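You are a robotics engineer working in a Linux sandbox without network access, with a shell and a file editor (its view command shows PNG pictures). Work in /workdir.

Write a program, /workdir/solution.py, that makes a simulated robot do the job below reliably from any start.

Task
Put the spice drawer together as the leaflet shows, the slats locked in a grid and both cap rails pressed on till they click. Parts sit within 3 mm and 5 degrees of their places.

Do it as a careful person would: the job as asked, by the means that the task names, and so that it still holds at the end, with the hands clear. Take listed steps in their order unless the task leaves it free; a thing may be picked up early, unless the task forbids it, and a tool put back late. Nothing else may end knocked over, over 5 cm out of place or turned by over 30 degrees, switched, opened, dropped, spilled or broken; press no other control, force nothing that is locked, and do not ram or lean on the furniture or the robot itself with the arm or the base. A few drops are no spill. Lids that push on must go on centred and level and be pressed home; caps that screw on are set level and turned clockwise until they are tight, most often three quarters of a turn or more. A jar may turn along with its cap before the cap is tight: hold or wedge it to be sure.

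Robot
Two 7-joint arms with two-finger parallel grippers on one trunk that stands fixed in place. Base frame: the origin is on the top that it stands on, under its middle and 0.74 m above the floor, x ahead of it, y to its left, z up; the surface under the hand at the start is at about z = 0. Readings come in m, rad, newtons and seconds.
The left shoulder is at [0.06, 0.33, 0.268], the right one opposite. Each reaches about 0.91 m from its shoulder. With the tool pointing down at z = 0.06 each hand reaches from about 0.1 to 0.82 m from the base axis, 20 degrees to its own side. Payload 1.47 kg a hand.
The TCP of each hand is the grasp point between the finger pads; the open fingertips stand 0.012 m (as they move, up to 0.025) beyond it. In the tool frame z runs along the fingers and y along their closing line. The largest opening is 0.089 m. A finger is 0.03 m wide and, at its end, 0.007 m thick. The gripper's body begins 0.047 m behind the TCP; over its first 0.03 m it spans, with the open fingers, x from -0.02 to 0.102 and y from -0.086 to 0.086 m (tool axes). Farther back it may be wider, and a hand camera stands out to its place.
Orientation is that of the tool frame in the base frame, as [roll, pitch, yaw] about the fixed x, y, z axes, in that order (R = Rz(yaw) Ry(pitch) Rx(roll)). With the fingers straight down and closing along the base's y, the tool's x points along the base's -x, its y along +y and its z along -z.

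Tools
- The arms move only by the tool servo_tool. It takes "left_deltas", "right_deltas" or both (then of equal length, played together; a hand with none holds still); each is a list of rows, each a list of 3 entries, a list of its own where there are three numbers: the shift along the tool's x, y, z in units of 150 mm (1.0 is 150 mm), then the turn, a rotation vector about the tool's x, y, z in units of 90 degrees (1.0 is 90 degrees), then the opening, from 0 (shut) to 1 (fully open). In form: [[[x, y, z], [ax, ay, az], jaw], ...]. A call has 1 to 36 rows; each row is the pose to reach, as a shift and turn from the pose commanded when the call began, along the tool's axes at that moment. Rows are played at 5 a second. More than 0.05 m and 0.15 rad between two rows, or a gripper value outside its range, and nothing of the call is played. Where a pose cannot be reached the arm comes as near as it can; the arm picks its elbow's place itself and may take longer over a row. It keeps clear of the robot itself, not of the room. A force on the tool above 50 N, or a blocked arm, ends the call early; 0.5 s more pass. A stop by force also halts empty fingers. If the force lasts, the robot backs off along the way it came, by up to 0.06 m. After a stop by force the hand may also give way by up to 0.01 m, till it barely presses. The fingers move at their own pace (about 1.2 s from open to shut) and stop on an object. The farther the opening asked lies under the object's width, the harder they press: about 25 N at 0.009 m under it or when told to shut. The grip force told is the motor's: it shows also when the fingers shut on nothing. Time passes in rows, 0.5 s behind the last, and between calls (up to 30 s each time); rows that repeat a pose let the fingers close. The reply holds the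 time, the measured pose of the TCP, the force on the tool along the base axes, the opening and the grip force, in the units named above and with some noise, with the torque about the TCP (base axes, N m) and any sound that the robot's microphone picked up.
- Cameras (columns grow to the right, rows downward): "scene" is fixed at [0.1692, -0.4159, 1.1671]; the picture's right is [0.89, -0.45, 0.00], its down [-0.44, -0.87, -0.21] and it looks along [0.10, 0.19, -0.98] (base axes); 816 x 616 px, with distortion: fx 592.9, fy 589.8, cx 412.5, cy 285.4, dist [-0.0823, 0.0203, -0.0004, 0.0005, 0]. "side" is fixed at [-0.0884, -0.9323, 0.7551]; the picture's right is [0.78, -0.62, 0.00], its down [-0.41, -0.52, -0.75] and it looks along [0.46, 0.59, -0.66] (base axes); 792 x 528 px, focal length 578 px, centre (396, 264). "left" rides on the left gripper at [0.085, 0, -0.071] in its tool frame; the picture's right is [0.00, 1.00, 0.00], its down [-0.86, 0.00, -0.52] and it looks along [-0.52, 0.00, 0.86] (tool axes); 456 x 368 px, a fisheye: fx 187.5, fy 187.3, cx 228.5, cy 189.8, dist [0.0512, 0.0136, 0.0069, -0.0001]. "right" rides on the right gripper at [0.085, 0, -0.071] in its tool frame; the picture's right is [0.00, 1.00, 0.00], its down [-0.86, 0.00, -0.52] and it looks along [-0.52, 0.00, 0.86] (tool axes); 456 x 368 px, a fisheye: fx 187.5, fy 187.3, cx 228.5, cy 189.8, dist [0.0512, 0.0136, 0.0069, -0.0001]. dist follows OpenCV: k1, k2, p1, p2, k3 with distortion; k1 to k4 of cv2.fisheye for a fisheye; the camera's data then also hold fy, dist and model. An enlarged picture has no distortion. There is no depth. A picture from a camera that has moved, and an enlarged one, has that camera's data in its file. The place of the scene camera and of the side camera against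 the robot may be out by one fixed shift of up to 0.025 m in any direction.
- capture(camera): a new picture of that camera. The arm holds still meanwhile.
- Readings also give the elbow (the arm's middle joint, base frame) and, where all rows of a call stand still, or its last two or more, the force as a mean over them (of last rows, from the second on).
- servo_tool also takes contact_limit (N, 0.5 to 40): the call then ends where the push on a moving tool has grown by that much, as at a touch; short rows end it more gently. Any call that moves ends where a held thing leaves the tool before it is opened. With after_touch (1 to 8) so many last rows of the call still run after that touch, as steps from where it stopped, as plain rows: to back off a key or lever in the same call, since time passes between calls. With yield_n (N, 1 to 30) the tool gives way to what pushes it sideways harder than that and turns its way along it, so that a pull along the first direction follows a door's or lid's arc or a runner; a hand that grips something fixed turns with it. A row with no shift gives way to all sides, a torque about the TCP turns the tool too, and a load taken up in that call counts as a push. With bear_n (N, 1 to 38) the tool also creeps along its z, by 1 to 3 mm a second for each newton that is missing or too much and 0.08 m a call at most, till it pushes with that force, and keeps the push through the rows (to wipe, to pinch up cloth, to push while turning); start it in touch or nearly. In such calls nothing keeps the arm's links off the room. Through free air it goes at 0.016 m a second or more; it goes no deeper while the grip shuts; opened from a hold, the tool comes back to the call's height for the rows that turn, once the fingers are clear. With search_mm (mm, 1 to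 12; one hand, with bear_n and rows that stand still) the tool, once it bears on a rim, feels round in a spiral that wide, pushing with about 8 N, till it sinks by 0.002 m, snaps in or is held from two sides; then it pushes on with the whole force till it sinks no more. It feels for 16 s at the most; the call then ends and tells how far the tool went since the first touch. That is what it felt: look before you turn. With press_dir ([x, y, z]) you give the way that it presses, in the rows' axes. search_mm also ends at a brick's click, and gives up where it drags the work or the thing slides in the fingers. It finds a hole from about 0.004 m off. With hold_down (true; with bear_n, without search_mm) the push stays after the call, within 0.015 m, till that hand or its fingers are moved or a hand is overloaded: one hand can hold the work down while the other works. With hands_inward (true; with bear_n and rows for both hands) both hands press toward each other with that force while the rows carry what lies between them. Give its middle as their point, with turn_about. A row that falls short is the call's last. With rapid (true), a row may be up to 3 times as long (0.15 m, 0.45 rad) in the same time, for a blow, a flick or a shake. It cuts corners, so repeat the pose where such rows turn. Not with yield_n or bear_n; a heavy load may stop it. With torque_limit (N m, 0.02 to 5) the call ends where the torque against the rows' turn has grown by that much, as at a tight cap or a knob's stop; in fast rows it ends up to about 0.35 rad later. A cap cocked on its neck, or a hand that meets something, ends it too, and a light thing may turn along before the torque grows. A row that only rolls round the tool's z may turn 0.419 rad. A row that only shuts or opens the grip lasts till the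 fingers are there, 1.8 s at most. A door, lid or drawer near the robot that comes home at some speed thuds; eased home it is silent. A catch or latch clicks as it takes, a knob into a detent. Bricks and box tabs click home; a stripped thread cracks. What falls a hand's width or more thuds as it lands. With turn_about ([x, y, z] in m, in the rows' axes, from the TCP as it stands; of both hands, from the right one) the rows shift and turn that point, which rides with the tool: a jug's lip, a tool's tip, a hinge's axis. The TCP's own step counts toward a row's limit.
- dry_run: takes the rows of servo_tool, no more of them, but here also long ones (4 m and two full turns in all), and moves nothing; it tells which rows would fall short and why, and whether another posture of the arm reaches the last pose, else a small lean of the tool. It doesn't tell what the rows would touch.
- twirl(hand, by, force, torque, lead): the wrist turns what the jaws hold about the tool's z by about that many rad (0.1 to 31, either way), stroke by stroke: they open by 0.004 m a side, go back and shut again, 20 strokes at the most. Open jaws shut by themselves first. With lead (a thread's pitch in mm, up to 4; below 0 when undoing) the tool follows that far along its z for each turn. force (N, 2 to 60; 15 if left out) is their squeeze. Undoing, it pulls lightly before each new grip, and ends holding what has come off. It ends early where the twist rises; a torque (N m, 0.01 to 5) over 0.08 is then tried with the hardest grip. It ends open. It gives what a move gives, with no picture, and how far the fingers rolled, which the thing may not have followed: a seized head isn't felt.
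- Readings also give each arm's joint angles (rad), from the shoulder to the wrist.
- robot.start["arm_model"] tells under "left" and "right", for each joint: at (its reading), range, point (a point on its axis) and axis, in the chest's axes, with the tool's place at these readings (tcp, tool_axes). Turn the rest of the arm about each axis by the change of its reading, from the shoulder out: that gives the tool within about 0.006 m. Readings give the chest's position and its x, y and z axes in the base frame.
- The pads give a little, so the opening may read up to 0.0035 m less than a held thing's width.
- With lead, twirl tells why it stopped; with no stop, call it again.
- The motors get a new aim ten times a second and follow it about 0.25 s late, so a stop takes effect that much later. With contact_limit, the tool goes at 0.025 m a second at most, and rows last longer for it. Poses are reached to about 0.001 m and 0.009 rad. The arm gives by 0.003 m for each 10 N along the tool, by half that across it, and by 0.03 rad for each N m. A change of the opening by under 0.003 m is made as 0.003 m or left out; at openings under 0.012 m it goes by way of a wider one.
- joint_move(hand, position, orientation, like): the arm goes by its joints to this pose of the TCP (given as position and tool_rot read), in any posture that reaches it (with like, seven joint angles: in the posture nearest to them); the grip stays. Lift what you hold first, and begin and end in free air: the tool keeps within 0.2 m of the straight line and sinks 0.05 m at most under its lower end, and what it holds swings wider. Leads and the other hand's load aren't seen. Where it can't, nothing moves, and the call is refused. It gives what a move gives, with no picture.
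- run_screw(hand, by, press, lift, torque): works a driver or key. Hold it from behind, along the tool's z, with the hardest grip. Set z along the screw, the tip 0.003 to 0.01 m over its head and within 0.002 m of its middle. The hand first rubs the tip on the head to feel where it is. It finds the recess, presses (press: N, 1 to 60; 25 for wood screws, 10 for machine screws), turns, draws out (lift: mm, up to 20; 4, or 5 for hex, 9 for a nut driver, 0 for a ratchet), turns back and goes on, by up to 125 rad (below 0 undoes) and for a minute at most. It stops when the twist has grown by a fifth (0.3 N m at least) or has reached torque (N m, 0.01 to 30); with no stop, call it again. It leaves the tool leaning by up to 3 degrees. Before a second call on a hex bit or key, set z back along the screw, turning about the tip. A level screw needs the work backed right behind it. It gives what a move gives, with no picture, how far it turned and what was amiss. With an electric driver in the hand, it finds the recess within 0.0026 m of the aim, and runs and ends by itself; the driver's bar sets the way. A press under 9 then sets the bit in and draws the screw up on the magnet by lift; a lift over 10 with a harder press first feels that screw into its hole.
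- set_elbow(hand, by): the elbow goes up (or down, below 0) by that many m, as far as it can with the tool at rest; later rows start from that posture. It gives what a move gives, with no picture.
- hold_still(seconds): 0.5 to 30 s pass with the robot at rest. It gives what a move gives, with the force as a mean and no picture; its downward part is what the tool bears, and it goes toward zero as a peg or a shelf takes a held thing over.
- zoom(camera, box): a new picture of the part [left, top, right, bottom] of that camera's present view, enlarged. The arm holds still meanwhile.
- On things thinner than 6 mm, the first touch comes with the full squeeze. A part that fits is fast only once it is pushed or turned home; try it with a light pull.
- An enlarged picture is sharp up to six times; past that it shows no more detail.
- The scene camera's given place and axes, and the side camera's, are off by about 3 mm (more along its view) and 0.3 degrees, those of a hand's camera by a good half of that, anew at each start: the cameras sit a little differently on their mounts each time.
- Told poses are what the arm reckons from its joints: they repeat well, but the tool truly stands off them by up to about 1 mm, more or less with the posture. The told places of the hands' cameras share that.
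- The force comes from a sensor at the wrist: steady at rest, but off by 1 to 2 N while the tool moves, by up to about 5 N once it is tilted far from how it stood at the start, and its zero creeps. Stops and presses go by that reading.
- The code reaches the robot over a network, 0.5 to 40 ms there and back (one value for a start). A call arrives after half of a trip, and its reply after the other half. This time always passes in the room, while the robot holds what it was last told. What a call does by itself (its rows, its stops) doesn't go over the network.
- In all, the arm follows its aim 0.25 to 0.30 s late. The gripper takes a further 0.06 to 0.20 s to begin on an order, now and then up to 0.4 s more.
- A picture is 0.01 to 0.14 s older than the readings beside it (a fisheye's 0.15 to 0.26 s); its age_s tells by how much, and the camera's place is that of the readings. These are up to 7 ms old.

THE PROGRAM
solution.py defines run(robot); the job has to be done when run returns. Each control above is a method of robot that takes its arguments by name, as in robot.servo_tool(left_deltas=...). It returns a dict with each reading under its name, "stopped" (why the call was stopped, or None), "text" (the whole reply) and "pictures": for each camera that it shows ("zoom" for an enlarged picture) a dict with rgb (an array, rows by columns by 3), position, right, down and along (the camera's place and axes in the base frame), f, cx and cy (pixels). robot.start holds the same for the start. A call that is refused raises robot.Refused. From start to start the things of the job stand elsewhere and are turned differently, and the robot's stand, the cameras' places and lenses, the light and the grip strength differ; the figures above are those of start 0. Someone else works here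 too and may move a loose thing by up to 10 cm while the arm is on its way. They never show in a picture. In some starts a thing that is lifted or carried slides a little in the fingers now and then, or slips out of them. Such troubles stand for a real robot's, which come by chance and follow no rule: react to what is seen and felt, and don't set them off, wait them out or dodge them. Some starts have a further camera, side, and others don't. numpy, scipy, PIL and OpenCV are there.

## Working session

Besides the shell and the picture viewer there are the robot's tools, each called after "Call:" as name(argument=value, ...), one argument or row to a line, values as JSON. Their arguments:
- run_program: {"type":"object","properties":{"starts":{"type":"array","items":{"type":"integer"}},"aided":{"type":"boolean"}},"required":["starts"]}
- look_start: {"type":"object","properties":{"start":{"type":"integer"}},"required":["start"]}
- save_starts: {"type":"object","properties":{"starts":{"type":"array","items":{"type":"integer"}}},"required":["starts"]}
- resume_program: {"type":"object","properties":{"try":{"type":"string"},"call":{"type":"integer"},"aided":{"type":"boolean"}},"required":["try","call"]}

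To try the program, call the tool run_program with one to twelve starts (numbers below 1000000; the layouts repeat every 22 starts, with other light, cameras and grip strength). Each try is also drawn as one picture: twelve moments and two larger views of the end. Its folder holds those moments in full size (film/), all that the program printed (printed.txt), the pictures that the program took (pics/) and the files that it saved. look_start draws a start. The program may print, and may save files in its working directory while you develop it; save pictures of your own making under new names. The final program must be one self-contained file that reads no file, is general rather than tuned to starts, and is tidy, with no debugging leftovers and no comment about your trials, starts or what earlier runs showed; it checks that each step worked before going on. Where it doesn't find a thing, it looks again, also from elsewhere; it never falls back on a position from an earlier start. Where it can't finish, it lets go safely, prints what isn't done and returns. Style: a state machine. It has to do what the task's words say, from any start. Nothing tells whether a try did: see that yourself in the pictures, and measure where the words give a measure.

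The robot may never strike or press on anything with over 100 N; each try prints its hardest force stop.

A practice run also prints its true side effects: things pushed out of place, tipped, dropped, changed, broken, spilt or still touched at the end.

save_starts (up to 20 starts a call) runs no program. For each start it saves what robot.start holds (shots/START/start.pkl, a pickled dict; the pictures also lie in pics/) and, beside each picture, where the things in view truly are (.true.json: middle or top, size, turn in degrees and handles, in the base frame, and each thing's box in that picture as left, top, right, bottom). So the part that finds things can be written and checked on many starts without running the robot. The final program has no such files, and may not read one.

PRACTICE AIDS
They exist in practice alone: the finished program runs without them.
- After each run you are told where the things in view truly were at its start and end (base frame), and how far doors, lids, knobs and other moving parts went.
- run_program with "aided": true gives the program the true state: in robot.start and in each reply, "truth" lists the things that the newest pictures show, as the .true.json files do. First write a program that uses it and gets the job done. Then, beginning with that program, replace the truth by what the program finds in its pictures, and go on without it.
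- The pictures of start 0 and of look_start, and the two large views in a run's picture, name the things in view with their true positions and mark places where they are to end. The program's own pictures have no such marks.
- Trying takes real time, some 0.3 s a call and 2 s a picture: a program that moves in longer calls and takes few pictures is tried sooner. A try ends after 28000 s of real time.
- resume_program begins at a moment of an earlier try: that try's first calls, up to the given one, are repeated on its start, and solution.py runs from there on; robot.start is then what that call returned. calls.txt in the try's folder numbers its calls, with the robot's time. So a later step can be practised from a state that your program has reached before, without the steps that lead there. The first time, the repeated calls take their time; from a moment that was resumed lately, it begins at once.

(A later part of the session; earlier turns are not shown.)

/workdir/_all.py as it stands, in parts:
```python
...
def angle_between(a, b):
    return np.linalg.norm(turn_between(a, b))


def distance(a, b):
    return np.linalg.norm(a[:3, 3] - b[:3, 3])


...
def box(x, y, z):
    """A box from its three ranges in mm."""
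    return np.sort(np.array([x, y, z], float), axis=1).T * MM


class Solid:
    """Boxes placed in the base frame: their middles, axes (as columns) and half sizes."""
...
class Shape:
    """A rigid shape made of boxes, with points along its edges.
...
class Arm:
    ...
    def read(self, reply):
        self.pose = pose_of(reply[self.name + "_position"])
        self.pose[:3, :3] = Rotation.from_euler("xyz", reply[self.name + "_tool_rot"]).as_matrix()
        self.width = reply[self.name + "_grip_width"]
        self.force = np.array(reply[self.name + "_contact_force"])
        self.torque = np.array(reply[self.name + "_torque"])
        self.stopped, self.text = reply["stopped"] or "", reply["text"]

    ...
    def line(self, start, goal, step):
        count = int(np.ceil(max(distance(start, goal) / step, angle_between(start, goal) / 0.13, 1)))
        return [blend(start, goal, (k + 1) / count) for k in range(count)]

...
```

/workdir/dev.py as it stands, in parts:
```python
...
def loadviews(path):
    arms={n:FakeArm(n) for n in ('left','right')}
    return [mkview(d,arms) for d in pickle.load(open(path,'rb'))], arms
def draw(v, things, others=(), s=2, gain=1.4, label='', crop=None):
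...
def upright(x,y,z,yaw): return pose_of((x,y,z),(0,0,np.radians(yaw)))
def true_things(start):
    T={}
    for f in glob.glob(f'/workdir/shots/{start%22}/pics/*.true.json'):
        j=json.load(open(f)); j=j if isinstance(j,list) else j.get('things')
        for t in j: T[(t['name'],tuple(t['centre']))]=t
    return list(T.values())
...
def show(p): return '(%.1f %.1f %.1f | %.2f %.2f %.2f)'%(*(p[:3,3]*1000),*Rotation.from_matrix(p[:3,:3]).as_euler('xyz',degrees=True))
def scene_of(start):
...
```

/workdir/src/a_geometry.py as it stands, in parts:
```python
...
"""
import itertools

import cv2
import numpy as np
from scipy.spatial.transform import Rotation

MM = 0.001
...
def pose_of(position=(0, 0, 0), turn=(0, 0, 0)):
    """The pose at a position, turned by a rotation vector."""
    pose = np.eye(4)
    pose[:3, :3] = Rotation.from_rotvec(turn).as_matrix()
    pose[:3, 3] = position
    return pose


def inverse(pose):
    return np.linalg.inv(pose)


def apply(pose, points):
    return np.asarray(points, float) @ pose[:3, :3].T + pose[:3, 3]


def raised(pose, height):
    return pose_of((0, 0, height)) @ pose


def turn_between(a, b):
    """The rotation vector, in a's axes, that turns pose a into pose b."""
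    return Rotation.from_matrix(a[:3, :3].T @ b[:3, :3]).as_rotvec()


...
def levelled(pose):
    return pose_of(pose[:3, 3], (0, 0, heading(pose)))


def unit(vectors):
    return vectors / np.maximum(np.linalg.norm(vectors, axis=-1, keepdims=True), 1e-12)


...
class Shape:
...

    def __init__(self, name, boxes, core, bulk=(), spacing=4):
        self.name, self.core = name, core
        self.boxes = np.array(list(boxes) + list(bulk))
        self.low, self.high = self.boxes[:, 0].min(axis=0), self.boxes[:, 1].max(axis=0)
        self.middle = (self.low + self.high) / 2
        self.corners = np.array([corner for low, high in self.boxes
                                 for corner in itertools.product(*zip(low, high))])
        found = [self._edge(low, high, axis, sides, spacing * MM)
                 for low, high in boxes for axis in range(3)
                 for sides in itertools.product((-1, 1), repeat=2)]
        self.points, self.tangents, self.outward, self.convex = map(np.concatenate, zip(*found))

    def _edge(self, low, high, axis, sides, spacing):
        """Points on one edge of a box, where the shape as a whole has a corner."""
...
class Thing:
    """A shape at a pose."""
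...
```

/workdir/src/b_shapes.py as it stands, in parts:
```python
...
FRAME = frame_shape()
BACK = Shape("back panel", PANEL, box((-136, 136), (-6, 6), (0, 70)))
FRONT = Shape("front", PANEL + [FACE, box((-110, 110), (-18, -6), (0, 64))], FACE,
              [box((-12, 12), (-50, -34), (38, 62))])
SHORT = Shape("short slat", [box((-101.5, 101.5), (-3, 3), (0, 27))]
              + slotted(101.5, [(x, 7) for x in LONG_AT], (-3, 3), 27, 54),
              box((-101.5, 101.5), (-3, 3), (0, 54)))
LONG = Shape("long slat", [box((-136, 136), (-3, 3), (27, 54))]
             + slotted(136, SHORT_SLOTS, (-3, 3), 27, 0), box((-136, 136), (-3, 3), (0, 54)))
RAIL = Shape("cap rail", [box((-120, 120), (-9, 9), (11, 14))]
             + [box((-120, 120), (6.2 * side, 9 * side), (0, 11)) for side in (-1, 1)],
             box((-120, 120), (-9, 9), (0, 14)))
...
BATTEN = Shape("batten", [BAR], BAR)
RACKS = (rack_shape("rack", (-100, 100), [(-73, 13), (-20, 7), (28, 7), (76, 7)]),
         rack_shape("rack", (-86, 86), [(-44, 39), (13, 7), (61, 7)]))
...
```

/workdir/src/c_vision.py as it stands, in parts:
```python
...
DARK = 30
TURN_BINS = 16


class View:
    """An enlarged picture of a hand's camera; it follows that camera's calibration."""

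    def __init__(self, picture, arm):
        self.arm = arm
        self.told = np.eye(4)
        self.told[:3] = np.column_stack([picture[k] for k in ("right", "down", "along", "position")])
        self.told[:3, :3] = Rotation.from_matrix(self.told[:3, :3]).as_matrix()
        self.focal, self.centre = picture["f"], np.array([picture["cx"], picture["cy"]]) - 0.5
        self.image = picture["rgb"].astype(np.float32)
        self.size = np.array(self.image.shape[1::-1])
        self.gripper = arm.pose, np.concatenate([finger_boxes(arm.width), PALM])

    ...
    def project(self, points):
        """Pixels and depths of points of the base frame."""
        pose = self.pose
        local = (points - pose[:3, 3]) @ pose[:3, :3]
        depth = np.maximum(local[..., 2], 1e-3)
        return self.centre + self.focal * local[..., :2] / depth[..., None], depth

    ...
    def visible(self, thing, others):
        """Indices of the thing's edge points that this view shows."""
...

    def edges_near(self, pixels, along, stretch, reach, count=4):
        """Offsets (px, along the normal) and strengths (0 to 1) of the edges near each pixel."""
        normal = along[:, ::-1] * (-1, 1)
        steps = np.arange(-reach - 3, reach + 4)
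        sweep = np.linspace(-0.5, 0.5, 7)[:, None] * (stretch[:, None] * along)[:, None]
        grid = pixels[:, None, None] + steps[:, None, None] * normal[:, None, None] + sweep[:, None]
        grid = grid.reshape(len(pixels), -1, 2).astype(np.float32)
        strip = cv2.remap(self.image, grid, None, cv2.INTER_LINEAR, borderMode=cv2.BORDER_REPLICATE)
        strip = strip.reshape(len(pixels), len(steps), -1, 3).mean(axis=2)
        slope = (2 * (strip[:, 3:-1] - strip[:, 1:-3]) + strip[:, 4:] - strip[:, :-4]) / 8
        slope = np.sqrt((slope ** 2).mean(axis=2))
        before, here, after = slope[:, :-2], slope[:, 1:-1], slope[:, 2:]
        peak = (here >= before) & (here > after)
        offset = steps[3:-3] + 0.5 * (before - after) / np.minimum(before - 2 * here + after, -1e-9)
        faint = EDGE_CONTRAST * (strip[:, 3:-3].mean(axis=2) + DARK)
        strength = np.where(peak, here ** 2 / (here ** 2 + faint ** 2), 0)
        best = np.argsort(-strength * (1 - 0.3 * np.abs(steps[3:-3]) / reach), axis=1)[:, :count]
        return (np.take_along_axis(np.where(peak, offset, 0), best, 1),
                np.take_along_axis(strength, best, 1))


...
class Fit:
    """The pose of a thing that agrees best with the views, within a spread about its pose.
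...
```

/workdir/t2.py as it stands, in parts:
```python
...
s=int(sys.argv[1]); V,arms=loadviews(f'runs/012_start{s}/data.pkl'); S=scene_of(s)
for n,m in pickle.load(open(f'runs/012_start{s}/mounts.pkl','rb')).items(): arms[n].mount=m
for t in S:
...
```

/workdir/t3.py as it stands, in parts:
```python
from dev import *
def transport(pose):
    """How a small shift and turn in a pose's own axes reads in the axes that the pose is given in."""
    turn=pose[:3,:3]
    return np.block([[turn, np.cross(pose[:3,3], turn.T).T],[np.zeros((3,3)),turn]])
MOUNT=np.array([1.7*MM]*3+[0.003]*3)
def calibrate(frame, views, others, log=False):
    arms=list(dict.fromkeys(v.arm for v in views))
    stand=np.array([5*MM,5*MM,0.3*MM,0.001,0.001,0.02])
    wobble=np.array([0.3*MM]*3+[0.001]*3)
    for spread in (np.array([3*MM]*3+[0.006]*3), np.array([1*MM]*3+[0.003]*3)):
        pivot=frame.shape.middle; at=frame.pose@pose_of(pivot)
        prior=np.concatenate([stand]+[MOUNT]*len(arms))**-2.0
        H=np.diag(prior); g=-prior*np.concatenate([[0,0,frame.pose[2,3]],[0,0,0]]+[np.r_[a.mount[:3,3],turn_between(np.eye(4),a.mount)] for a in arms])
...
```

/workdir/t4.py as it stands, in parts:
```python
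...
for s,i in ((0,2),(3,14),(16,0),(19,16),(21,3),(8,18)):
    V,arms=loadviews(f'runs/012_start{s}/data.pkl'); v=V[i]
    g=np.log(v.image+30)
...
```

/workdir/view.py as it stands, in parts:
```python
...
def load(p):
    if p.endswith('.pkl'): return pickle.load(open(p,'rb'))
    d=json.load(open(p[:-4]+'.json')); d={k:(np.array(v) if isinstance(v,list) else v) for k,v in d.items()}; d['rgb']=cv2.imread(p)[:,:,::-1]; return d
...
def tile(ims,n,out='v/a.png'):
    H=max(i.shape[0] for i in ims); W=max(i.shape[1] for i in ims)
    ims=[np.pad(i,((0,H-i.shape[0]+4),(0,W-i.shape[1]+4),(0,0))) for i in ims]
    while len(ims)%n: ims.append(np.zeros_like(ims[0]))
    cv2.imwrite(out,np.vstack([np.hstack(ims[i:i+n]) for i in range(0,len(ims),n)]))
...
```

View /workdir/v/a.png

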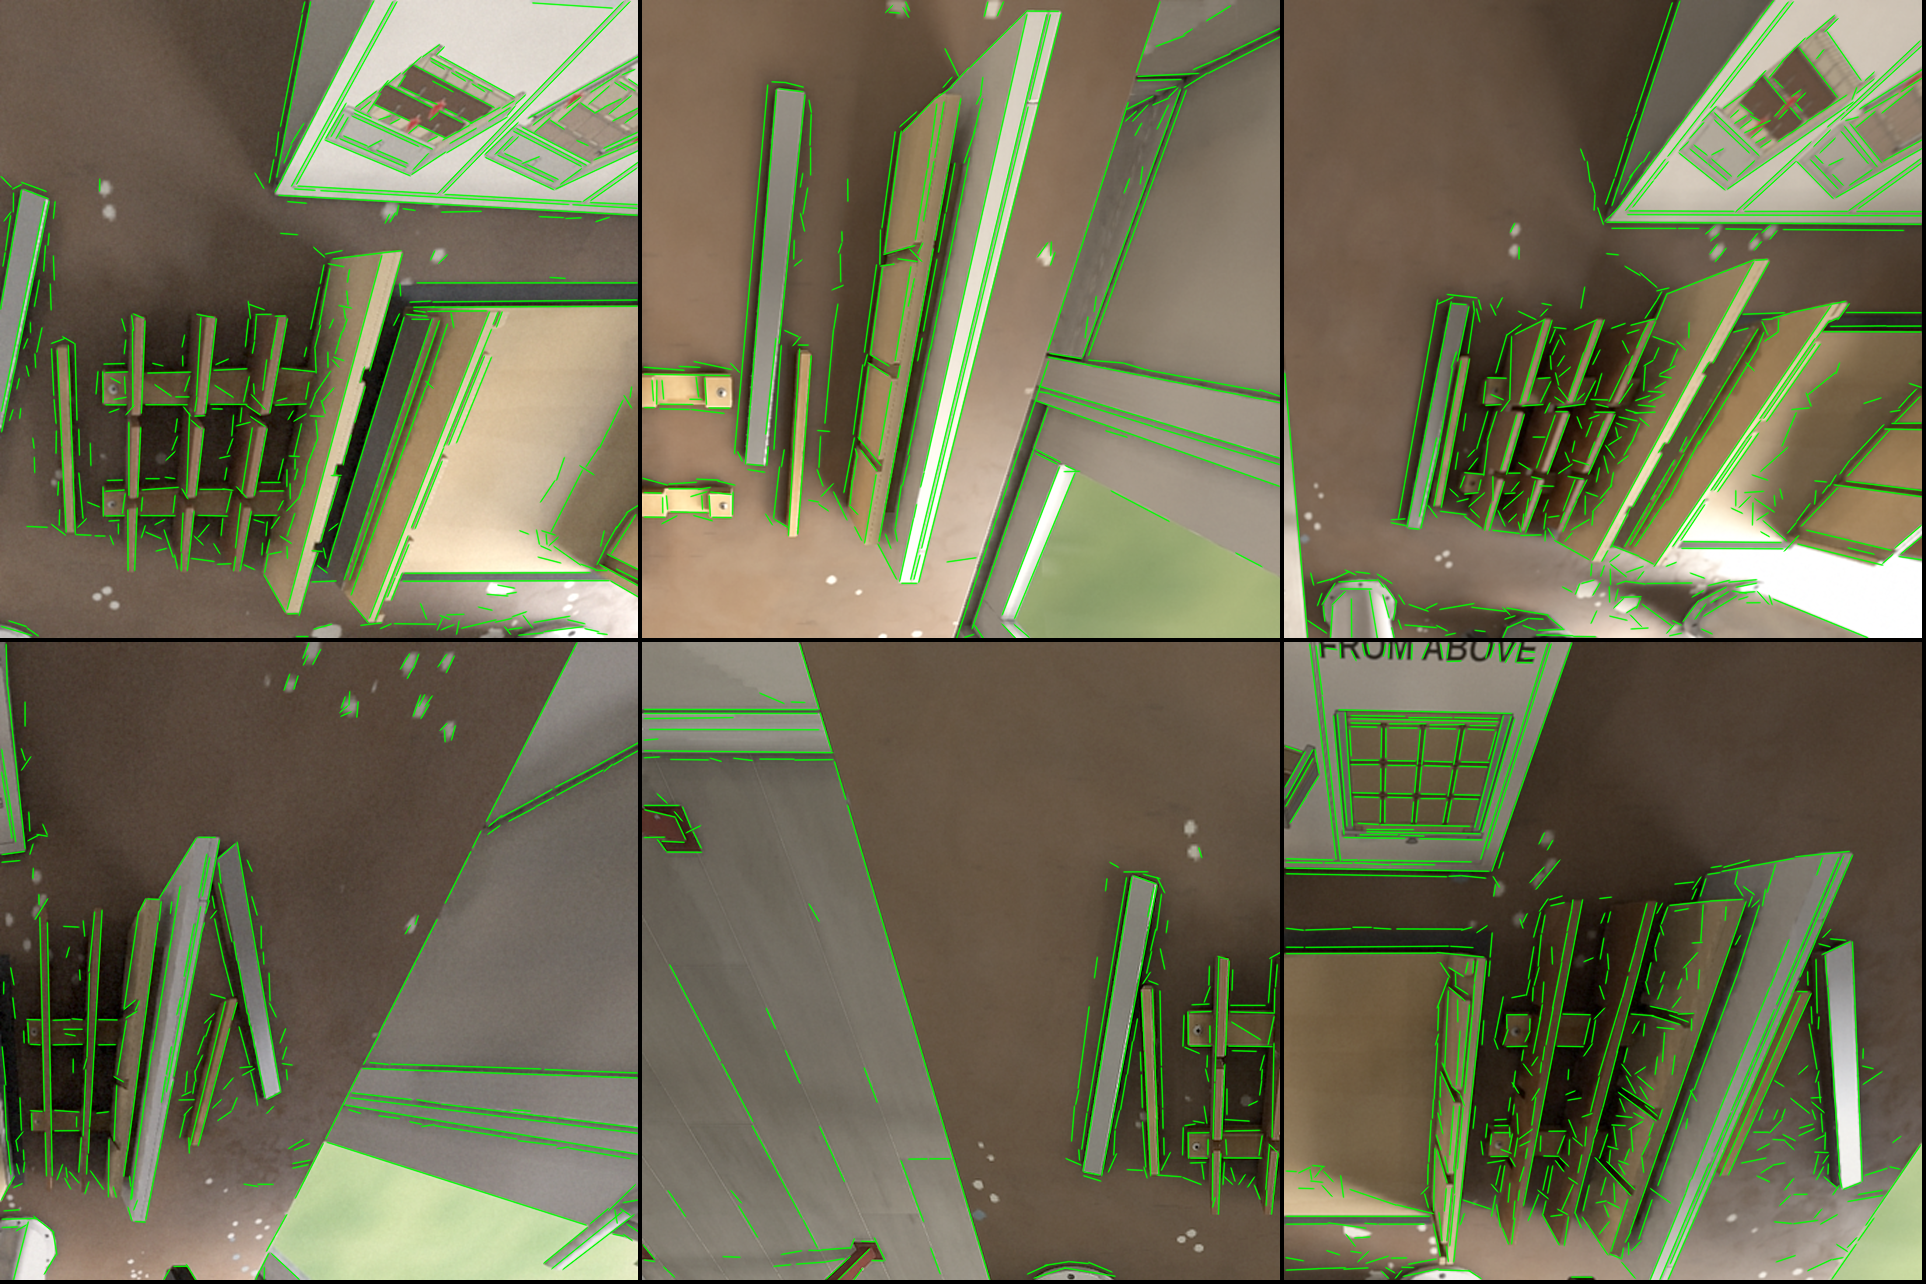

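```bash
cd /workdir && python - <<'EOF'
p='/workdir/src/a_geometry.py'; s=open(p).read()
s=s.replace("import itertools\n","import itertools\nfrom functools import cached_property\n")
s=s.replace('''def raised(pose''','''def transport(pose):
    """How a small shift and turn in a pose's own axes read in the axes that it is given in."""
    turn = pose[:3, :3]
    return np.block([[turn, np.cross(pose[:3, 3], turn.T).T], [np.zeros((3, 3)), turn]])


def step_between(a, b):
    """The shift and the turn, in a's axes, that take pose a to pose b."""
    return np.concatenate([(inverse(a) @ b)[:3, 3], turn_between(a, b)])


def raised(pose''')
open(p,'w').write(s)
p='/workdir/src/c_vision.py'; s=open(p).read()
s=s.replace('''    def edges_near(self''','''    @cached_property
    def segments(self):
        """The picture's straight edges, as pairs of pixels."""
        grey = np.clip(112 * np.log(1 + self.image / DARK).mean(axis=2), 0, 255).astype(np.uint8)
        found = cv2.createLineSegmentDetector(cv2.LSD_REFINE_STD, 0.8, 0.6, 1.0).detect(grey)[0]
        return np.zeros((0, 2, 2)) if found is None else found.reshape(-1, 2, 2).astype(float)

    @cached_property
    def nearness(self):
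        """For each direction and pixel, how near (0 to 255) a straight edge of that direction is."""
        blank = np.full((TURN_BINS, *self.image.shape[:2]), 255, np.uint8)
        for start, end in self.segments:
            turn = np.arctan2(*(end - start)[::-1]) * TURN_BINS / PI
            for side in (-0.5, 0.5) if np.linalg.norm(end - start) > 7 else ():
                cv2.line(blank[int(np.floor(turn + side)) % TURN_BINS],
                         *[tuple(int(v) for v in np.round(p)) for p in (start, end)], 0)
        apart = np.array([cv2.distanceTransform(layer, cv2.DIST_L2, 3) for layer in blank])
        return (255 / (1 + (np.minimum(apart, 20) / 1.8) ** 4)).astype(np.uint8)

    def evidence(self, points, tangents):
        """How much this view speaks for (above 0) or against an edge at each point."""
        pose = self.pose.astype(np.float32)
        local, way = (points - pose[:3, 3]) @ pose[:3, :3], tangents @ pose[:3, :3]
        depth = np.maximum(local[..., 2], 1e-3)
        u, v = local[..., 0] / depth, local[..., 1] / depth
        column, row = (self.focal * w + np.float32(c + 0.5) for w, c in zip((u, v), self.centre))
        inside = (column > 2) & (row > 2) & (column < self.size[0] - 2) & (row < self.size[1] - 2)
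        turn = np.arctan2((way[..., 1] - v * way[..., 2])[inside],
                          (way[..., 0] - u * way[..., 2])[inside])
        result = np.zeros(inside.shape, np.float32)
        result[inside] = self.nearness[np.floor(turn * TURN_BINS / PI).astype(int) % TURN_BINS,
                                       row[inside].astype(int), column[inside].astype(int)] / 255 - CHANCE
        return result

    def edges_near(self''')
s=s.replace("TURN_BINS = 16\n","TURN_BINS = 16\nCHANCE = 0.2\n")
s=s.replace('''picture["f"], np.array''','''float(picture["f"]), np.array''')
s+='''

def calibrate(frame, views, others):
    """Finds how the cameras sit on the hands, and the frame's pose, from views all round it."""
    arms = list(dict.fromkeys(view.arm for view in views))
    pivot, wobble = frame.shape.middle, np.diag(spread_of(0.3, 0.001) ** 2)
    prior = np.concatenate([spread_of((5, 5, 0.3), (0.001, 0.001, 0.02))]
                           + [spread_of((1.5, 1.5, 3), 0.003)] * len(arms)) ** -2.0
    for spread in (spread_of(3, 0.006), spread_of(1, 0.003)):
        middle = frame.pose @ pose_of(pivot)
        stiffness = np.diag(prior)
        pull = -prior * np.concatenate([(0, 0, frame.pose[2, 3], 0, 0, 0)]
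                                       + [step_between(np.eye(4), arm.mount) for arm in arms])
        for view in views:
            fit = Fit(frame, [view], others, spread)
            lever, first = transport(inverse(middle) @ view.pose), 6 + 6 * arms.index(view.arm)
            slopes = np.eye(6, len(prior))
            slopes[:, first:first + 6] = -lever
            weighted = slopes.T @ np.linalg.inv(fit.cov + lever @ wobble @ lever.T)
            stiffness += weighted @ slopes
            pull += weighted @ step_between(middle, fit.pose @ pose_of(pivot))
        steps = [pose_of(*step) for step in np.linalg.solve(stiffness, pull).reshape(-1, 2, 3)]
        frame.pose = levelled(middle @ steps[0] @ pose_of(-pivot))
        for arm, step in zip(arms, steps[1:]):
            arm.mount = arm.mount @ step
'''
s=s.replace('''class View:''','''def spread_of(shift_mm, turn):
    return np.concatenate([np.broadcast_to(shift_mm, 3) * MM, np.broadcast_to(turn, 3)])


class View:''')
open(p,'w').write(s)
EOF
cat > src/d_search.py <<'EOF'


# ---------------------------------------------------------------- finding things

def lines_in_space(views, known, sloping):
    """Straight edges that several views agree on and that no known thing accounts for."""
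    rises = np.arange(-0.45, 0.46, 0.025) if sloping else np.zeros(1)
    height, rise = (grid.ravel() for grid in np.meshgrid(np.arange(0, 0.125, 0.003), rises))
    shares, found = np.linspace(0.05, 0.95, 6)[:, None], []
    for view in views:
        eye, taken = view.pose[:3, 3], [np.full((1, 2), -99.0)]
        for thing in known:
            index = view.visible(thing, [other for other in known if other is not thing])
            taken.append(view.project(apply(thing.pose, thing.shape.points[index]))[0])
        taken = KDTree(np.concatenate(taken))
        for segment in view.segments:
            rays = view.rays(segment)
            if rays[:, 2].max() > -0.3:
                continue
            flat = eye + rays * (0.05 - eye[2]) / rays[:, 2:]
            length, pixels = np.linalg.norm(flat[1] - flat[0]), segment[0] + shares * np.diff(segment, axis=0)
            if length < 0.04 or np.mean(taken.query(pixels)[0] < 3.5) > 0.6:
                continue
            levels = height[:, None] + rise[:, None] * (-length / 2, length / 2)
            ends = eye + rays * ((levels[levels.min(axis=1) > -0.003] - eye[2]) / rays[:, 2])[..., None]
            ways = (ends[:, 1] - ends[:, 0])[:, None].astype(np.float32)
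            points = (ends[:, :1] + shares * ways).astype(np.float32)
            scores = sum(other.evidence(points, ways).mean(axis=1) for other in views if other is not view)
            for _ in range(2):
                best = np.argmax(scores)
                if scores[best] > 0.8:
                    found.append((scores[best] * length, ends[best]))
                scores[np.abs(ends[:, :, 2] - ends[best, :, 2]).max(axis=1) < 0.012] = 0
    lines = np.zeros((0, 2, 3))
    for _, ends in sorted(found, key=lambda entry: -entry[0]):
        way = unit(lines[:, 1] - lines[:, 0])[:, None]
        offsets = ends - lines.mean(axis=1)[:, None]
        same = ((np.linalg.norm(np.cross(offsets, way), axis=2).max(axis=1) < 0.0025)
                & (np.linalg.norm(offsets.mean(axis=1), axis=1) < 0.08))
        if not same.any():
            lines = np.concatenate([lines, ends[None]])
    return lines


def rough_scores(shape, index, poses, views):
    """For each pose, the length of the shape's edges that the views bear out, from a few points."""
    turns, scores = poses[:, :3, :3].transpose(0, 2, 1).astype(np.float32), np.zeros(len(poses))
    points = shape.points[index].astype(np.float32) @ turns + poses[:, None, :3, 3].astype(np.float32)
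    tangents, outward = shape.tangents[index].astype(np.float32) @ turns, shape.outward[index]
    for view in views:
        eyes = np.einsum("nij,nj->ni", turns, view.pose[:3, 3] - poses[:, :3, 3])
        fronts = sum((eyes[:, None, k] - shape.points[index, k]) * outward[:, k] > 0 for k in range(3))
        facing = fronts > np.where(shape.convex[index], 0, 1)
        scores += (view.evidence(points, tangents) * facing).sum(axis=1)
    return scores * shape.edge_length / len(index)


def candidates(shape, lines, views, any_way_up):
    """Scored poses at which one of the long edges of the shape's core lies on one of the lines."""
    rolls = np.arange(0, 2 * PI, PI / 45) if any_way_up else [shape.roll]
    edges = np.array([pose_of(turn=(0, 0, flip)) @ pose_of(turn=(roll, 0, 0)) @ pose_of((0, -y, -z))
                      for flip in (0, PI) for roll in rolls
                      for y in shape.core[:, 1] for z in shape.core[:, 2]])
    length, starts = shape.core[1, 0] - shape.core[0, 0], []
    for start, end in lines:
        way, spare = unit(end - start), length + 0.01 - np.linalg.norm(end - start)
        poses = (pose_of((start + end) / 2, (0, 0, np.arctan2(way[1], way[0])))
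                 @ pose_of(turn=(0, -np.arcsin(way[2]), 0)) @ edges)
        feet = (poses[:, 2, 1:3] @ shape.corners[:, 1:].T).min(axis=1) + poses[:, 2, 3]
        usable = (feet > -0.006) & (any_way_up | (feet < 0.014)) & (spare > 0)
        starts += [(pose, spare / 2) for pose in poses[usable]]
    if not starts:
        return []
    poses, spares = map(np.array, zip(*starts))
    waist = np.nonzero((shape.tangents[:, 0] == 1) & (np.abs(shape.points[:, 0] - 0.013) < 0.007))[0]
    scores = np.concatenate([rough_scores(shape, waist, chunk, views)
                             for chunk in np.array_split(poses, 1 + len(poses) // 4000)])
    sample, found = np.random.default_rng(0).permutation(len(shape.points))[:120], []
    for k in np.argsort(-scores)[:120]:
        slides = np.linspace(-spares[k], spares[k], 1 + int(spares[k] / 0.002))
        slid = np.tile(poses[k], (len(slides), 1, 1))
        slid[:, :3, 3] += slides[:, None] * poses[k, :3, 0]
        marks = rough_scores(shape, sample, slid, views)
        found.append((marks.max(), Thing(shape, slid[marks.argmax()])))
    return found
EOF
python - <<'EOF'
p='/workdir/src/a_geometry.py'; s=open(p).read()
s=s.replace("from scipy.spatial.transform","from scipy.spatial import KDTree\nfrom scipy.spatial.transform")
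s=s.replace("bulk=(), spacing=4):\n        self.name, self.core = name, core","bulk=(), spacing=4, roll=0.0):\n        self.name, self.core, self.roll = name, core, roll")
s=s.replace("map(np.concatenate, zip(*found))\n","map(np.concatenate, zip(*found))\n        self.edge_length = len(self.points) * spacing * MM\n")
open(p,'w').write(s)
EOF
cat > t5.py <<'EOF'
from dev import *
s=int(sys.argv[1]); V,arms=loadviews(f'runs/012_start{s}/data.pkl'); S=scene_of(s)
V=[v for v in V if v.tag=='survey']
t0=time.time(); [v.nearness for v in V]; print('maps',time.time()-t0)
def report(shape,lines):
    t0=time.time(); C=sorted(candidates(shape,lines,V,False),key=lambda c:-c[0]); kept=[]
    for sc,t in C:
        if all(np.linalg.norm(t.middle-k.middle)>0.01 for _,k in kept): kept.append((sc,t))
    print(shape.name,len(C),'%.1fs'%(time.time()-t0))
    for sc,t in kept[:6]:
        d=min(np.linalg.norm(t.middle-o.middle) for o in S if o.shape is shape)
        print('   %.2f'%sc,show(t.pose),'TRUE %.1f'%(d*1000) if d<0.012 else '')
t0=time.time(); lines=lines_in_space(V,[],False); print(len(lines),time.time()-t0)
report(FRAME,lines)
for n,m in pickle.load(open(f'runs/012_start{s}/mounts.pkl','rb')).items(): arms[n].mount=m
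t0=time.time(); lines=lines_in_space(V,[t for t in S if t.shape is FRAME],False); print(len(lines),time.time()-t0)
for sh in (FRONT,BACK,LONG,SHORT,RAIL,BATTEN,*RACKS): report(sh,lines)
EOF
python t5.py 16
```

```text
maps 2.587061643600464
903 2.832080602645874
frame 120 1.2s
   14.83 (314.7 -180.9 4.0 | 0.00 0.00 0.11) TRUE 4.1
   9.09 (314.3 -175.3 -6.0 | 0.00 0.00 0.19) TRUE 7.6
   6.79 (313.7 -191.1 3.0 | 0.00 0.00 180.00) TRUE 11.5
   5.64 (318.1 -188.0 12.0 | 0.00 0.00 179.78) 
   4.79 (319.3 -172.1 7.0 | 0.00 0.00 4.94) TRUE 11.4
   1.35 (323.7 89.7 7.0 | 0.00 0.00 176.35) 
733 2.258441686630249
front 120 1.4s
   5.37 (329.2 -475.2 5.0 | 0.00 0.00 -0.16) TRUE 2.0
   2.98 (280.7 -40.4 8.0 | 0.00 0.00 179.50) 
   2.94 (328.2 -531.3 11.0 | 0.00 0.00 -178.63) 
   2.48 (328.5 -534.9 -4.0 | 0.00 0.00 -179.31) 
   2.22 (327.1 -507.2 8.0 | 0.00 0.00 178.95) 
   1.95 (315.4 -527.7 8.0 | 0.00 0.00 176.63) 
back panel 120 1.2s
   4.76 (326.7 25.6 5.0 | 0.00 0.00 179.49) TRUE 1.4
   2.99 (329.0 -477.0 5.0 | 0.00 0.00 -0.14) 
   2.48 (345.0 23.4 8.0 | 0.00 0.00 0.49) 
   2.47 (280.2 -320.0 12.0 | 0.00 0.00 -1.68) 
   2.37 (430.4 -186.2 -4.0 | 0.00 0.00 -90.01) 
   2.09 (256.9 26.4 5.0 | 0.00 0.00 -178.99) 
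long slat 120 1.1s
   3.70 (329.1 -384.5 6.0 | 0.00 0.00 -0.00) TRUE 1.4
   2.46 (332.1 -433.0 6.0 | 0.00 0.00 0.04) TRUE 2.3
   2.44 (436.2 -161.4 6.0 | 0.00 0.00 -89.83) 
   2.19 (436.6 -166.3 -3.0 | 0.00 0.00 90.08) 
   2.18 (433.1 -192.9 6.0 | 0.00 0.00 -90.01) 
   1.94 (436.2 -142.8 9.0 | 0.00 0.00 89.73) 
short slat 120 0.9s
   2.13 (296.9 -385.1 6.0 | 0.00 0.00 -0.13) 
   2.02 (363.0 -385.0 6.0 | 0.00 0.00 0.21) 
   1.89 (331.5 -386.1 6.0 | 0.00 0.00 0.06) 
   1.82 (436.6 -192.7 -3.0 | 0.00 0.00 90.08) 
   1.81 (330.4 172.8 9.0 | 0.00 0.00 -0.51) TRUE 4.2
   1.69 (330.9 78.4 3.0 | 0.00 0.00 -0.05) TRUE 2.3
cap rail 120 1.0s
   3.86 (444.9 -170.2 7.0 | 0.00 0.00 90.17) 
   3.14 (333.6 247.9 1.0 | 0.00 -0.00 -3.41) TRUE 1.5
   3.14 (445.8 -158.0 7.0 | 0.00 -0.00 89.05) 
   3.12 (445.0 -186.4 7.0 | 0.00 0.00 -89.83) 
   3.00 (312.1 -556.6 3.0 | 0.00 0.00 0.98) TRUE 3.7
   2.68 (445.1 -200.3 10.0 | 0.00 -0.00 -90.36) 
batten 120 0.8s
   1.47 (327.9 229.6 3.0 | 0.00 0.00 -0.49) TRUE 3.7
   1.45 (439.4 -143.6 6.0 | 0.00 0.00 89.73) 
   1.39 (181.2 -213.5 -6.0 | 0.00 0.00 -90.20) 
   1.36 (517.3 -219.8 -6.0 | 0.00 0.00 89.99) 
   1.34 (324.6 -590.1 0.0 | 0.00 0.00 -179.88) TRUE 5.8
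   1.31 (431.6 -114.5 6.0 | 0.00 -0.00 -90.27) 
rack 120 1.1s
   1.63 (473.6 -232.5 -5.0 | 0.00 0.00 89.99) 
   1.51 (569.7 -161.1 3.0 | 0.00 0.00 -90.20) 
   1.49 (569.7 -197.9 4.0 | 0.00 0.00 -90.21) 
   1.27 (570.8 -223.2 1.0 | 0.00 0.00 -90.17) 
   1.13 (339.7 -504.0 4.0 | 0.00 0.00 0.41) 
   1.13 (497.2 -260.9 -2.0 | 0.00 0.00 -90.95) 
rack 120 0.9s
   1.41 (473.6 -234.5 -5.0 | 0.00 0.00 -90.01) 
   1.32 (473.7 -202.3 -5.0 | 0.00 0.00 89.99) 
   1.18 (497.5 -238.4 -2.0 | 0.00 0.00 -90.95) 
   1.12 (573.6 -191.8 1.0 | 0.00 -0.00 -90.46) 
   1.10 (569.6 -219.9 4.0 | 0.00 0.00 -90.21) 
   1.05 (324.3 -532.4 -2.0 | 0.00 0.00 0.11) 
```

```bash
cd /workdir && cat > t6.py <<'EOF'
from dev import *
B=box((-210,210),(-1,1),(0,297)); LEAF=Shape("leaflet",[B],B,roll=0.5)
ims=[]
for s in (0,8,16):
    V,arms=loadviews(f'runs/012_start{s}/data.pkl'); S=scene_of(s)
    for n,m in pickle.load(open(f'runs/012_start{s}/mounts.pkl','rb')).items(): arms[n].mount=m
    t=[t for t in true_things(s) if 'leaflet' in t['name']][0]; print(t)
    p=upright(*t['centre'][:2],0,t['yaw'])@pose_of((0,-0.0965,0),(-0.5,0,0))
    L=Thing(LEAF,p); f=Fit(L,V,S,spread_of(4,(0.05,0.005,0.01)),pivot=np.zeros(3)); print(show(p),show(f.pose),f.support,f.end_support); L.pose=f.pose
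    if s==0: ims=[draw(V[i],[L],S,s=1.3) for i in (0,4,17,19,12,9)]
tile(ims,3)
EOF
python t6.py
```

```text
{'name': 'drawer leaflet', 'centre': [0.589, -0.135, 0.133], 'size': [0.42, 0.193, 0.265], 'yaw': -93.0, 'tilt': 0, 'foot_top_z': [0.0, 0.265], 'box': [74, 162, 281, 297]}
(492.6 -129.9 0.0 | -28.65 -0.00 -93.00) (495.0 -130.2 4.1 | -29.63 0.04 -92.77) 0.7025720583800151 0.7514954287183525
{'name': 'drawer leaflet', 'centre': [0.586, -0.13, 0.133], 'size': [0.42, 0.193, 0.265], 'yaw': -91.0, 'tilt': 0, 'foot_top_z': [0.0, 0.265], 'box': [13, 156, 325, 353]}
(489.5 -128.3 0.0 | -28.65 0.00 -91.00) (490.6 -129.0 3.4 | -29.38 0.03 -90.75) 0.76038144408115 0.676940969081381
{'name': 'drawer leaflet', 'centre': [0.608, -0.096, 0.133], 'size': [0.42, 0.193, 0.265], 'yaw': -90.0, 'tilt': 0, 'foot_top_z': [0.0, 0.265], 'box': [87, 185, 323, 320]}
(511.5 -96.0 0.0 | -28.65 0.00 -90.00) (512.6 -97.1 2.2 | -28.46 0.08 -90.05) 0.7355479864403115 0.6654667771878803
```

View /workdir/v/a.png

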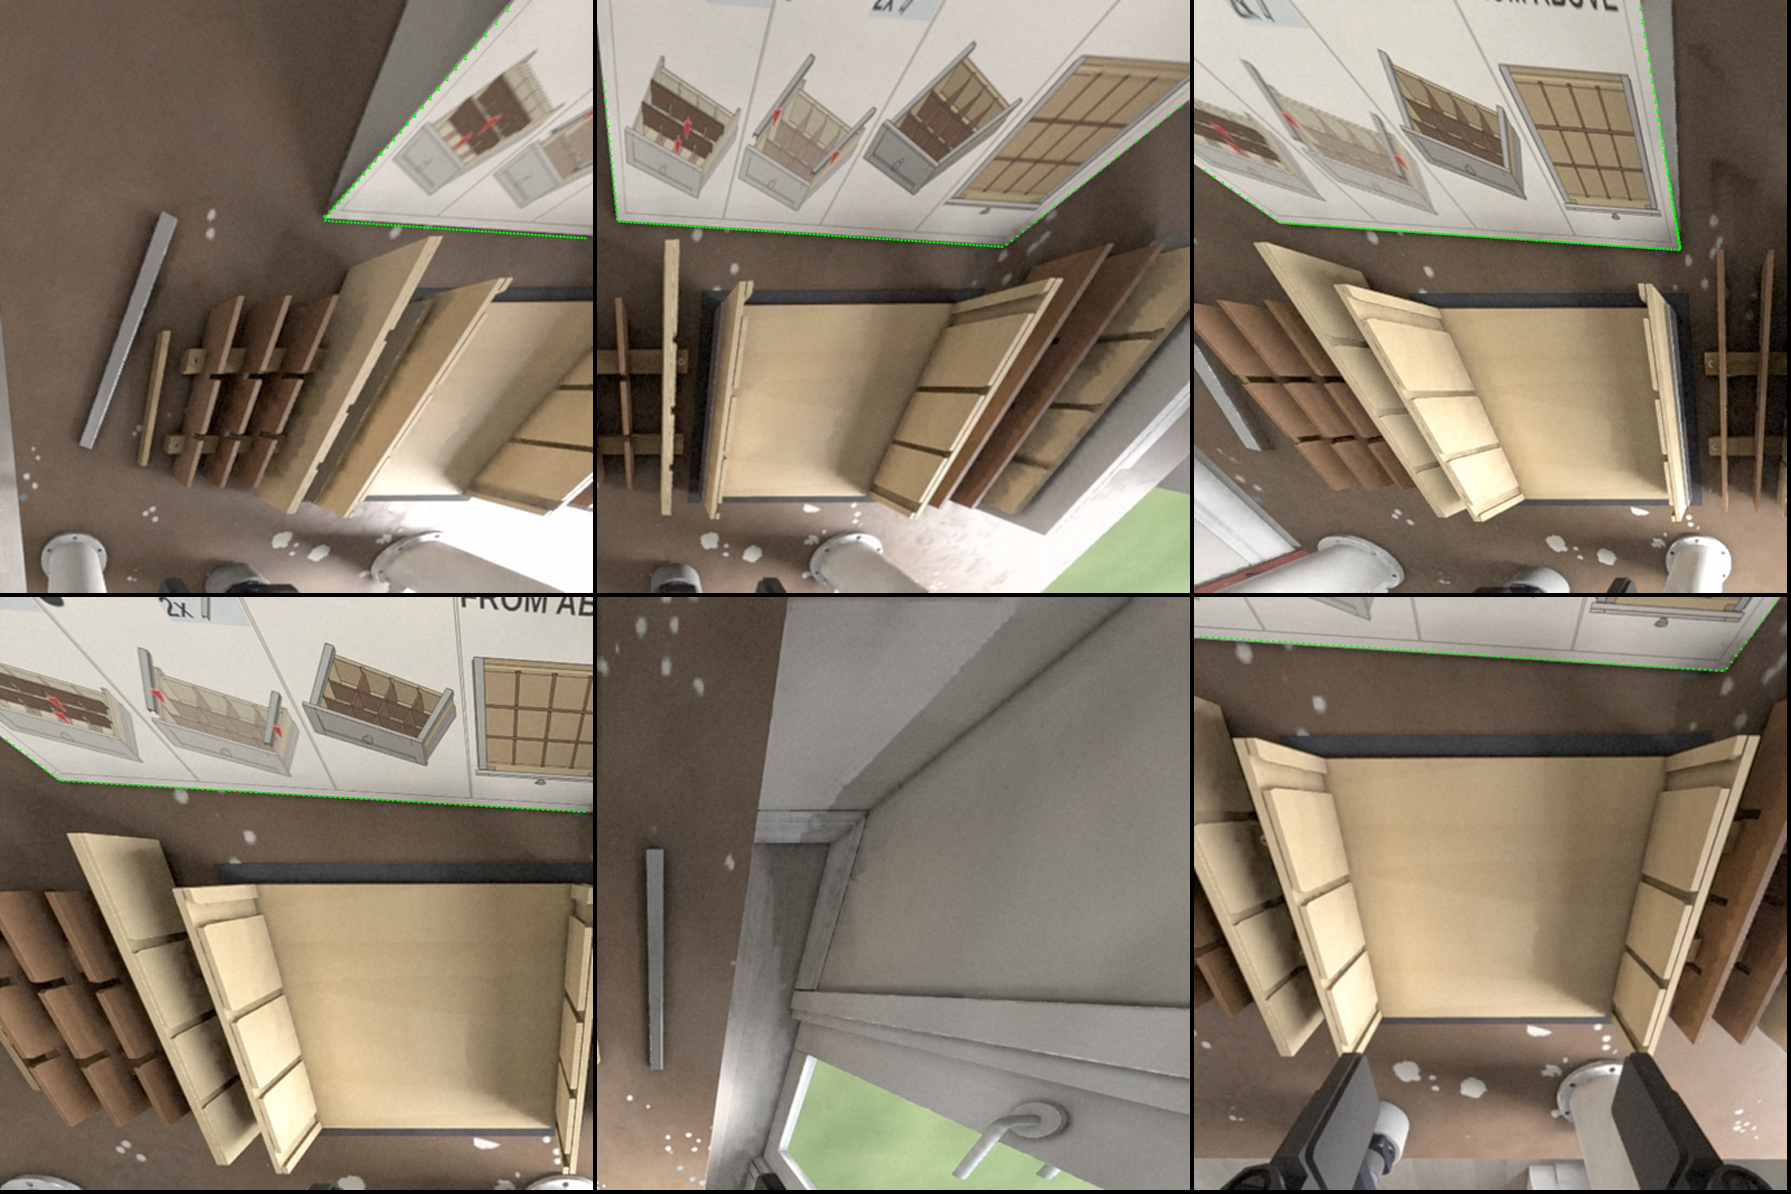

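```bash
cd /workdir && python - <<'EOF'
p='/workdir/src/b_shapes.py'; s=open(p).read()
s=s.replace('''TABLE = ''','''SHEET = box((-210, 210), (-1, 1), (0, 297))
LEAFLET = Shape("leaflet", [SHEET], SHEET, [box((-208, 208), (3, 40), (30, 240))], 6, roll=-0.51)
TABLE = ''')
open(p,'w').write(s)
p='/workdir/src/d_search.py'; s=open(p).read()
i=s.index("    sample, found = ")
s=s[:i]+'''    sample, slid = np.random.default_rng(0).permutation(len(shape.points))[:150], []
    for k in np.argsort(-scores)[:100]:
        slid += [poses[k] @ pose_of((slide, 0, 0))
                 for slide in np.linspace(-spares[k], spares[k], 1 + int(spares[k] / 0.002))]
    return np.array(slid)[np.argsort(-rough_scores(shape, sample, np.array(slid), views))]


def gap_to(thing, others):
    return Solid(thing.placed).gap(Solid(*[other.placed for other in others]))


def believable(thing, fit, known):
    """Whether the views bear a thing out, and it neither floats nor sticks in another."""
    foot = apply(thing.pose, thing.shape.corners)[:, 2].min()
    racked = thing.shape in RACKS
    gap = gap_to(thing, [other for other in known if not racked and other.shape not in RACKS])
    return (fit.seen > 60 and fit.support > 0.42 and fit.end_support > 0.3 and gap > -0.003
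            and foot > -0.005 and (foot < 0.009 or gap_to(thing, known) < 0.004))


def find(shapes, views, known, any_way_up=False, log=None):
    """Those of the shapes that the views show beside the known things; big ones go first."""
    lines, found = lines_in_space(views, known, any_way_up), []
    spread = spread_of(2.5, (0.05 if any_way_up else 0.015, 0.01, 0.01))
    for shape in shapes:
        others, tried = known + found, []
        middles = lines.mean(axis=1)
        lines = lines[np.array([Solid((pose_of(middle), DOT)).gap(Solid(*[o.placed for o in others])) > 0.003
                                for middle in middles], bool)]
        for pose in candidates(shape, lines, views, any_way_up)[:400]:
            thing = Thing(shape, pose)
            if any(distance(pose, old) < 0.008 and angle_between(pose, old) < 0.1 for old in tried):
                continue
            tried.append(pose)
            fit = Fit(thing, views, others, spread)
            thing.pose = fit.pose
            good = believable(thing, fit, others)
            if log: log(thing, fit, good)
            if good:
                found.append(thing)
            if good or len(tried) >= 6:
                break
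    return found
'''
s=s.replace("        return []\n","        return np.zeros((0, 4, 4))\n").replace('"""Scored poses at which','"""Poses, the likeliest first, at which')
s=s.replace("def lines_in_space","DOT = np.zeros((1, 2, 3))\n\n\ndef lines_in_space")
open(p,'w').write(s)
EOF
cat > t5.py <<'EOF'
from dev import *
run=sys.argv[1]
for s in map(int,sys.argv[2:]):
    V,arms=loadviews(f'runs/{run}_start{s}/data.pkl'); S=scene_of(s)
    C=[v for v in V if v.tag=='calib']; V=[v for v in V if v.tag=='survey']
    def log(t,f,good):
        d=min([np.linalg.norm(t.middle-o.middle) for o in S if o.shape is t.shape] or [0])
        true=d<0.006
        if good!=true or VERB: print('  ',t.shape.name,show(t.pose),'sup %.2f end %.2f n %d'%(f.support,f.end_support,f.seen),'ACCEPT' if good else 'reject','true' if true else 'FALSE','%.1f'%(d*1000),'t=%.0f'%(time.time()-t0))
    VERB=len(sys.argv)==3
    t0=time.time()
    K=find([FRAME],V,[],log=log)
    calibrate(K[0],C,[])
    K+=find([LEAFLET,FRONT,BACK,LONG,LONG,RAIL,RAIL,SHORT,SHORT,SHORT,BATTEN,BATTEN,*RACKS],V,K,log=log)
    print(s,len(K),'found %.0fs'%(time.time()-t0))
EOF
python t5.py 012 16
```

```text
   frame (314.1 -179.3 1.6 | 0.09 0.14 0.11) sup 0.55 end 0.55 n 4449 ACCEPT true 1.9 t=10
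   leaflet (512.2 -97.1 3.7 | -29.50 -0.09 -89.98) sup 0.66 end 0.72 n 734 ACCEPT true 0.0 t=21
   front (329.4 -476.0 5.1 | -0.15 -0.05 -0.01) sup 0.63 end 0.55 n 3571 ACCEPT true 1.3 t=25
   back panel (327.9 23.3 5.6 | 1.21 -0.00 179.74) sup 0.70 end 0.62 n 2053 ACCEPT true 1.1 t=28
   long slat (329.7 -384.6 5.1 | 0.62 0.02 -0.02) sup 0.71 end 0.57 n 1752 ACCEPT true 0.4 t=31
   long slat (431.9 -188.7 -0.0 | -1.21 0.18 -89.99) sup 0.45 end 0.40 n 1454 reject FALSE 221.4 t=34
   long slat (329.6 -433.1 5.2 | -0.14 0.09 -0.08) sup 0.72 end 0.51 n 1594 ACCEPT true 0.4 t=34
   cap rail (444.1 -173.5 7.1 | 1.08 -0.41 89.97) sup 0.50 end 0.26 n 1448 reject FALSE 406.3 t=37
   cap rail (444.1 -160.8 6.6 | 1.10 0.05 90.02) sup 0.47 end 0.21 n 1378 reject FALSE 418.3 t=37
   cap rail (444.1 -179.5 7.2 | 1.09 -0.33 89.96) sup 0.50 end 0.23 n 1444 reject FALSE 400.7 t=38
   cap rail (444.1 -153.2 7.1 | 0.93 -0.40 90.04) sup 0.48 end 0.23 n 1424 reject FALSE 417.2 t=39
   cap rail (444.0 -186.5 7.1 | 1.06 -0.37 89.95) sup 0.50 end 0.30 n 1450 ACCEPT FALSE 394.0 t=39
   cap rail (334.2 248.9 -0.8 | 1.19 0.22 -3.37) sup 0.59 end 0.67 n 1201 ACCEPT true 0.8 t=42
   short slat (432.9 -195.4 -1.0 | 0.20 -0.06 90.05) sup 0.32 end 0.25 n 1072 reject FALSE 292.2 t=44
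   short slat (330.0 77.9 5.0 | 0.64 -0.09 -0.08) sup 0.58 end 0.54 n 1480 ACCEPT true 0.4 t=45
   short slat (432.9 -195.4 -1.0 | 0.20 -0.06 90.05) sup 0.32 end 0.25 n 1072 reject FALSE 292.2 t=47
   short slat (330.0 173.3 5.8 | 0.06 0.06 -0.07) sup 0.57 end 0.54 n 1528 ACCEPT true 1.1 t=47
   short slat (432.9 -195.4 -1.0 | 0.20 -0.06 90.05) sup 0.32 end 0.25 n 1072 reject FALSE 292.2 t=49
   short slat (330.0 173.3 5.8 | 0.04 0.06 -0.07) sup 0.57 end 0.54 n 1528 reject true 1.1 t=50
   short slat (432.5 -176.8 -0.9 | 0.65 -0.12 90.06) sup 0.32 end 0.24 n 1075 reject FALSE 274.9 t=50
   short slat (432.3 -169.4 -0.5 | 0.78 -0.20 90.07) sup 0.32 end 0.24 n 1097 reject FALSE 268.0 t=51
   short slat (330.0 125.3 5.6 | 0.25 -0.06 179.93) sup 0.62 end 0.59 n 1373 ACCEPT true 0.8 t=52
   batten (329.8 229.8 0.1 | -1.69 0.23 179.76) sup 0.76 end 0.61 n 644 ACCEPT true 0.5 t=53
   batten (439.3 -142.6 3.2 | 0.25 -0.07 90.02) sup 0.36 end 0.27 n 688 reject FALSE 387.4 t=55
   batten (439.4 -148.8 3.2 | 0.05 -0.10 90.06) sup 0.36 end 0.27 n 682 reject FALSE 393.4 t=55
   batten (439.4 -162.0 2.9 | 0.12 -0.19 90.02) sup 0.36 end 0.30 n 671 reject FALSE 406.0 t=55
   batten (439.3 -128.4 3.4 | 0.26 -0.19 90.04) sup 0.36 end 0.25 n 680 reject FALSE 373.8 t=56
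   batten (439.2 -115.3 3.6 | 0.37 -0.17 90.12) sup 0.38 end 0.24 n 661 reject FALSE 361.3 t=56
   batten (181.2 -209.7 -11.5 | 0.99 -0.16 -90.14) sup 0.40 end 0.16 n 923 reject FALSE 406.8 t=57
   rack (475.6 -178.5 -9.3 | -0.73 -0.25 89.93) sup 0.29 end 0.14 n 1188 reject FALSE 312.6 t=59
   rack (475.5 -199.8 -9.3 | -0.96 -0.04 89.90) sup 0.29 end 0.13 n 1190 reject FALSE 331.5 t=60
   rack (475.5 -198.7 -9.2 | -0.77 -0.11 89.90) sup 0.30 end 0.15 n 1189 reject FALSE 330.5 t=60
   rack (475.5 -211.0 -9.4 | -0.98 0.10 89.86) sup 0.29 end 0.15 n 1220 reject FALSE 341.6 t=61
   rack (475.5 -216.9 -9.5 | -1.00 0.01 89.90) sup 0.28 end 0.14 n 1230 reject FALSE 347.0 t=62
   rack (475.4 -230.8 -9.0 | -0.57 0.27 89.81) sup 0.28 end 0.17 n 1294 reject FALSE 359.5 t=63
   rack (473.9 -241.8 -1.1 | 1.03 0.01 -90.20) sup 0.32 end 0.15 n 1225 reject FALSE 249.7 t=64
   rack (473.9 -247.7 -1.1 | 1.21 -0.11 -90.22) sup 0.32 end 0.15 n 1247 reject FALSE 244.9 t=65
   rack (473.9 -231.2 -1.1 | 1.16 0.01 -90.13) sup 0.33 end 0.13 n 1211 reject FALSE 258.5 t=66
   rack (473.8 -259.3 -1.0 | 1.00 -0.22 -90.26) sup 0.30 end 0.15 n 1237 reject FALSE 235.6 t=66
   rack (475.5 -210.4 -9.2 | -0.85 0.11 89.83) sup 0.29 end 0.14 n 996 reject FALSE 277.0 t=67
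   rack (570.2 -224.3 6.3 | 1.74 0.10 -90.06) sup 0.35 end 0.17 n 741 reject FALSE 326.7 t=67
16 12 found 67s
```

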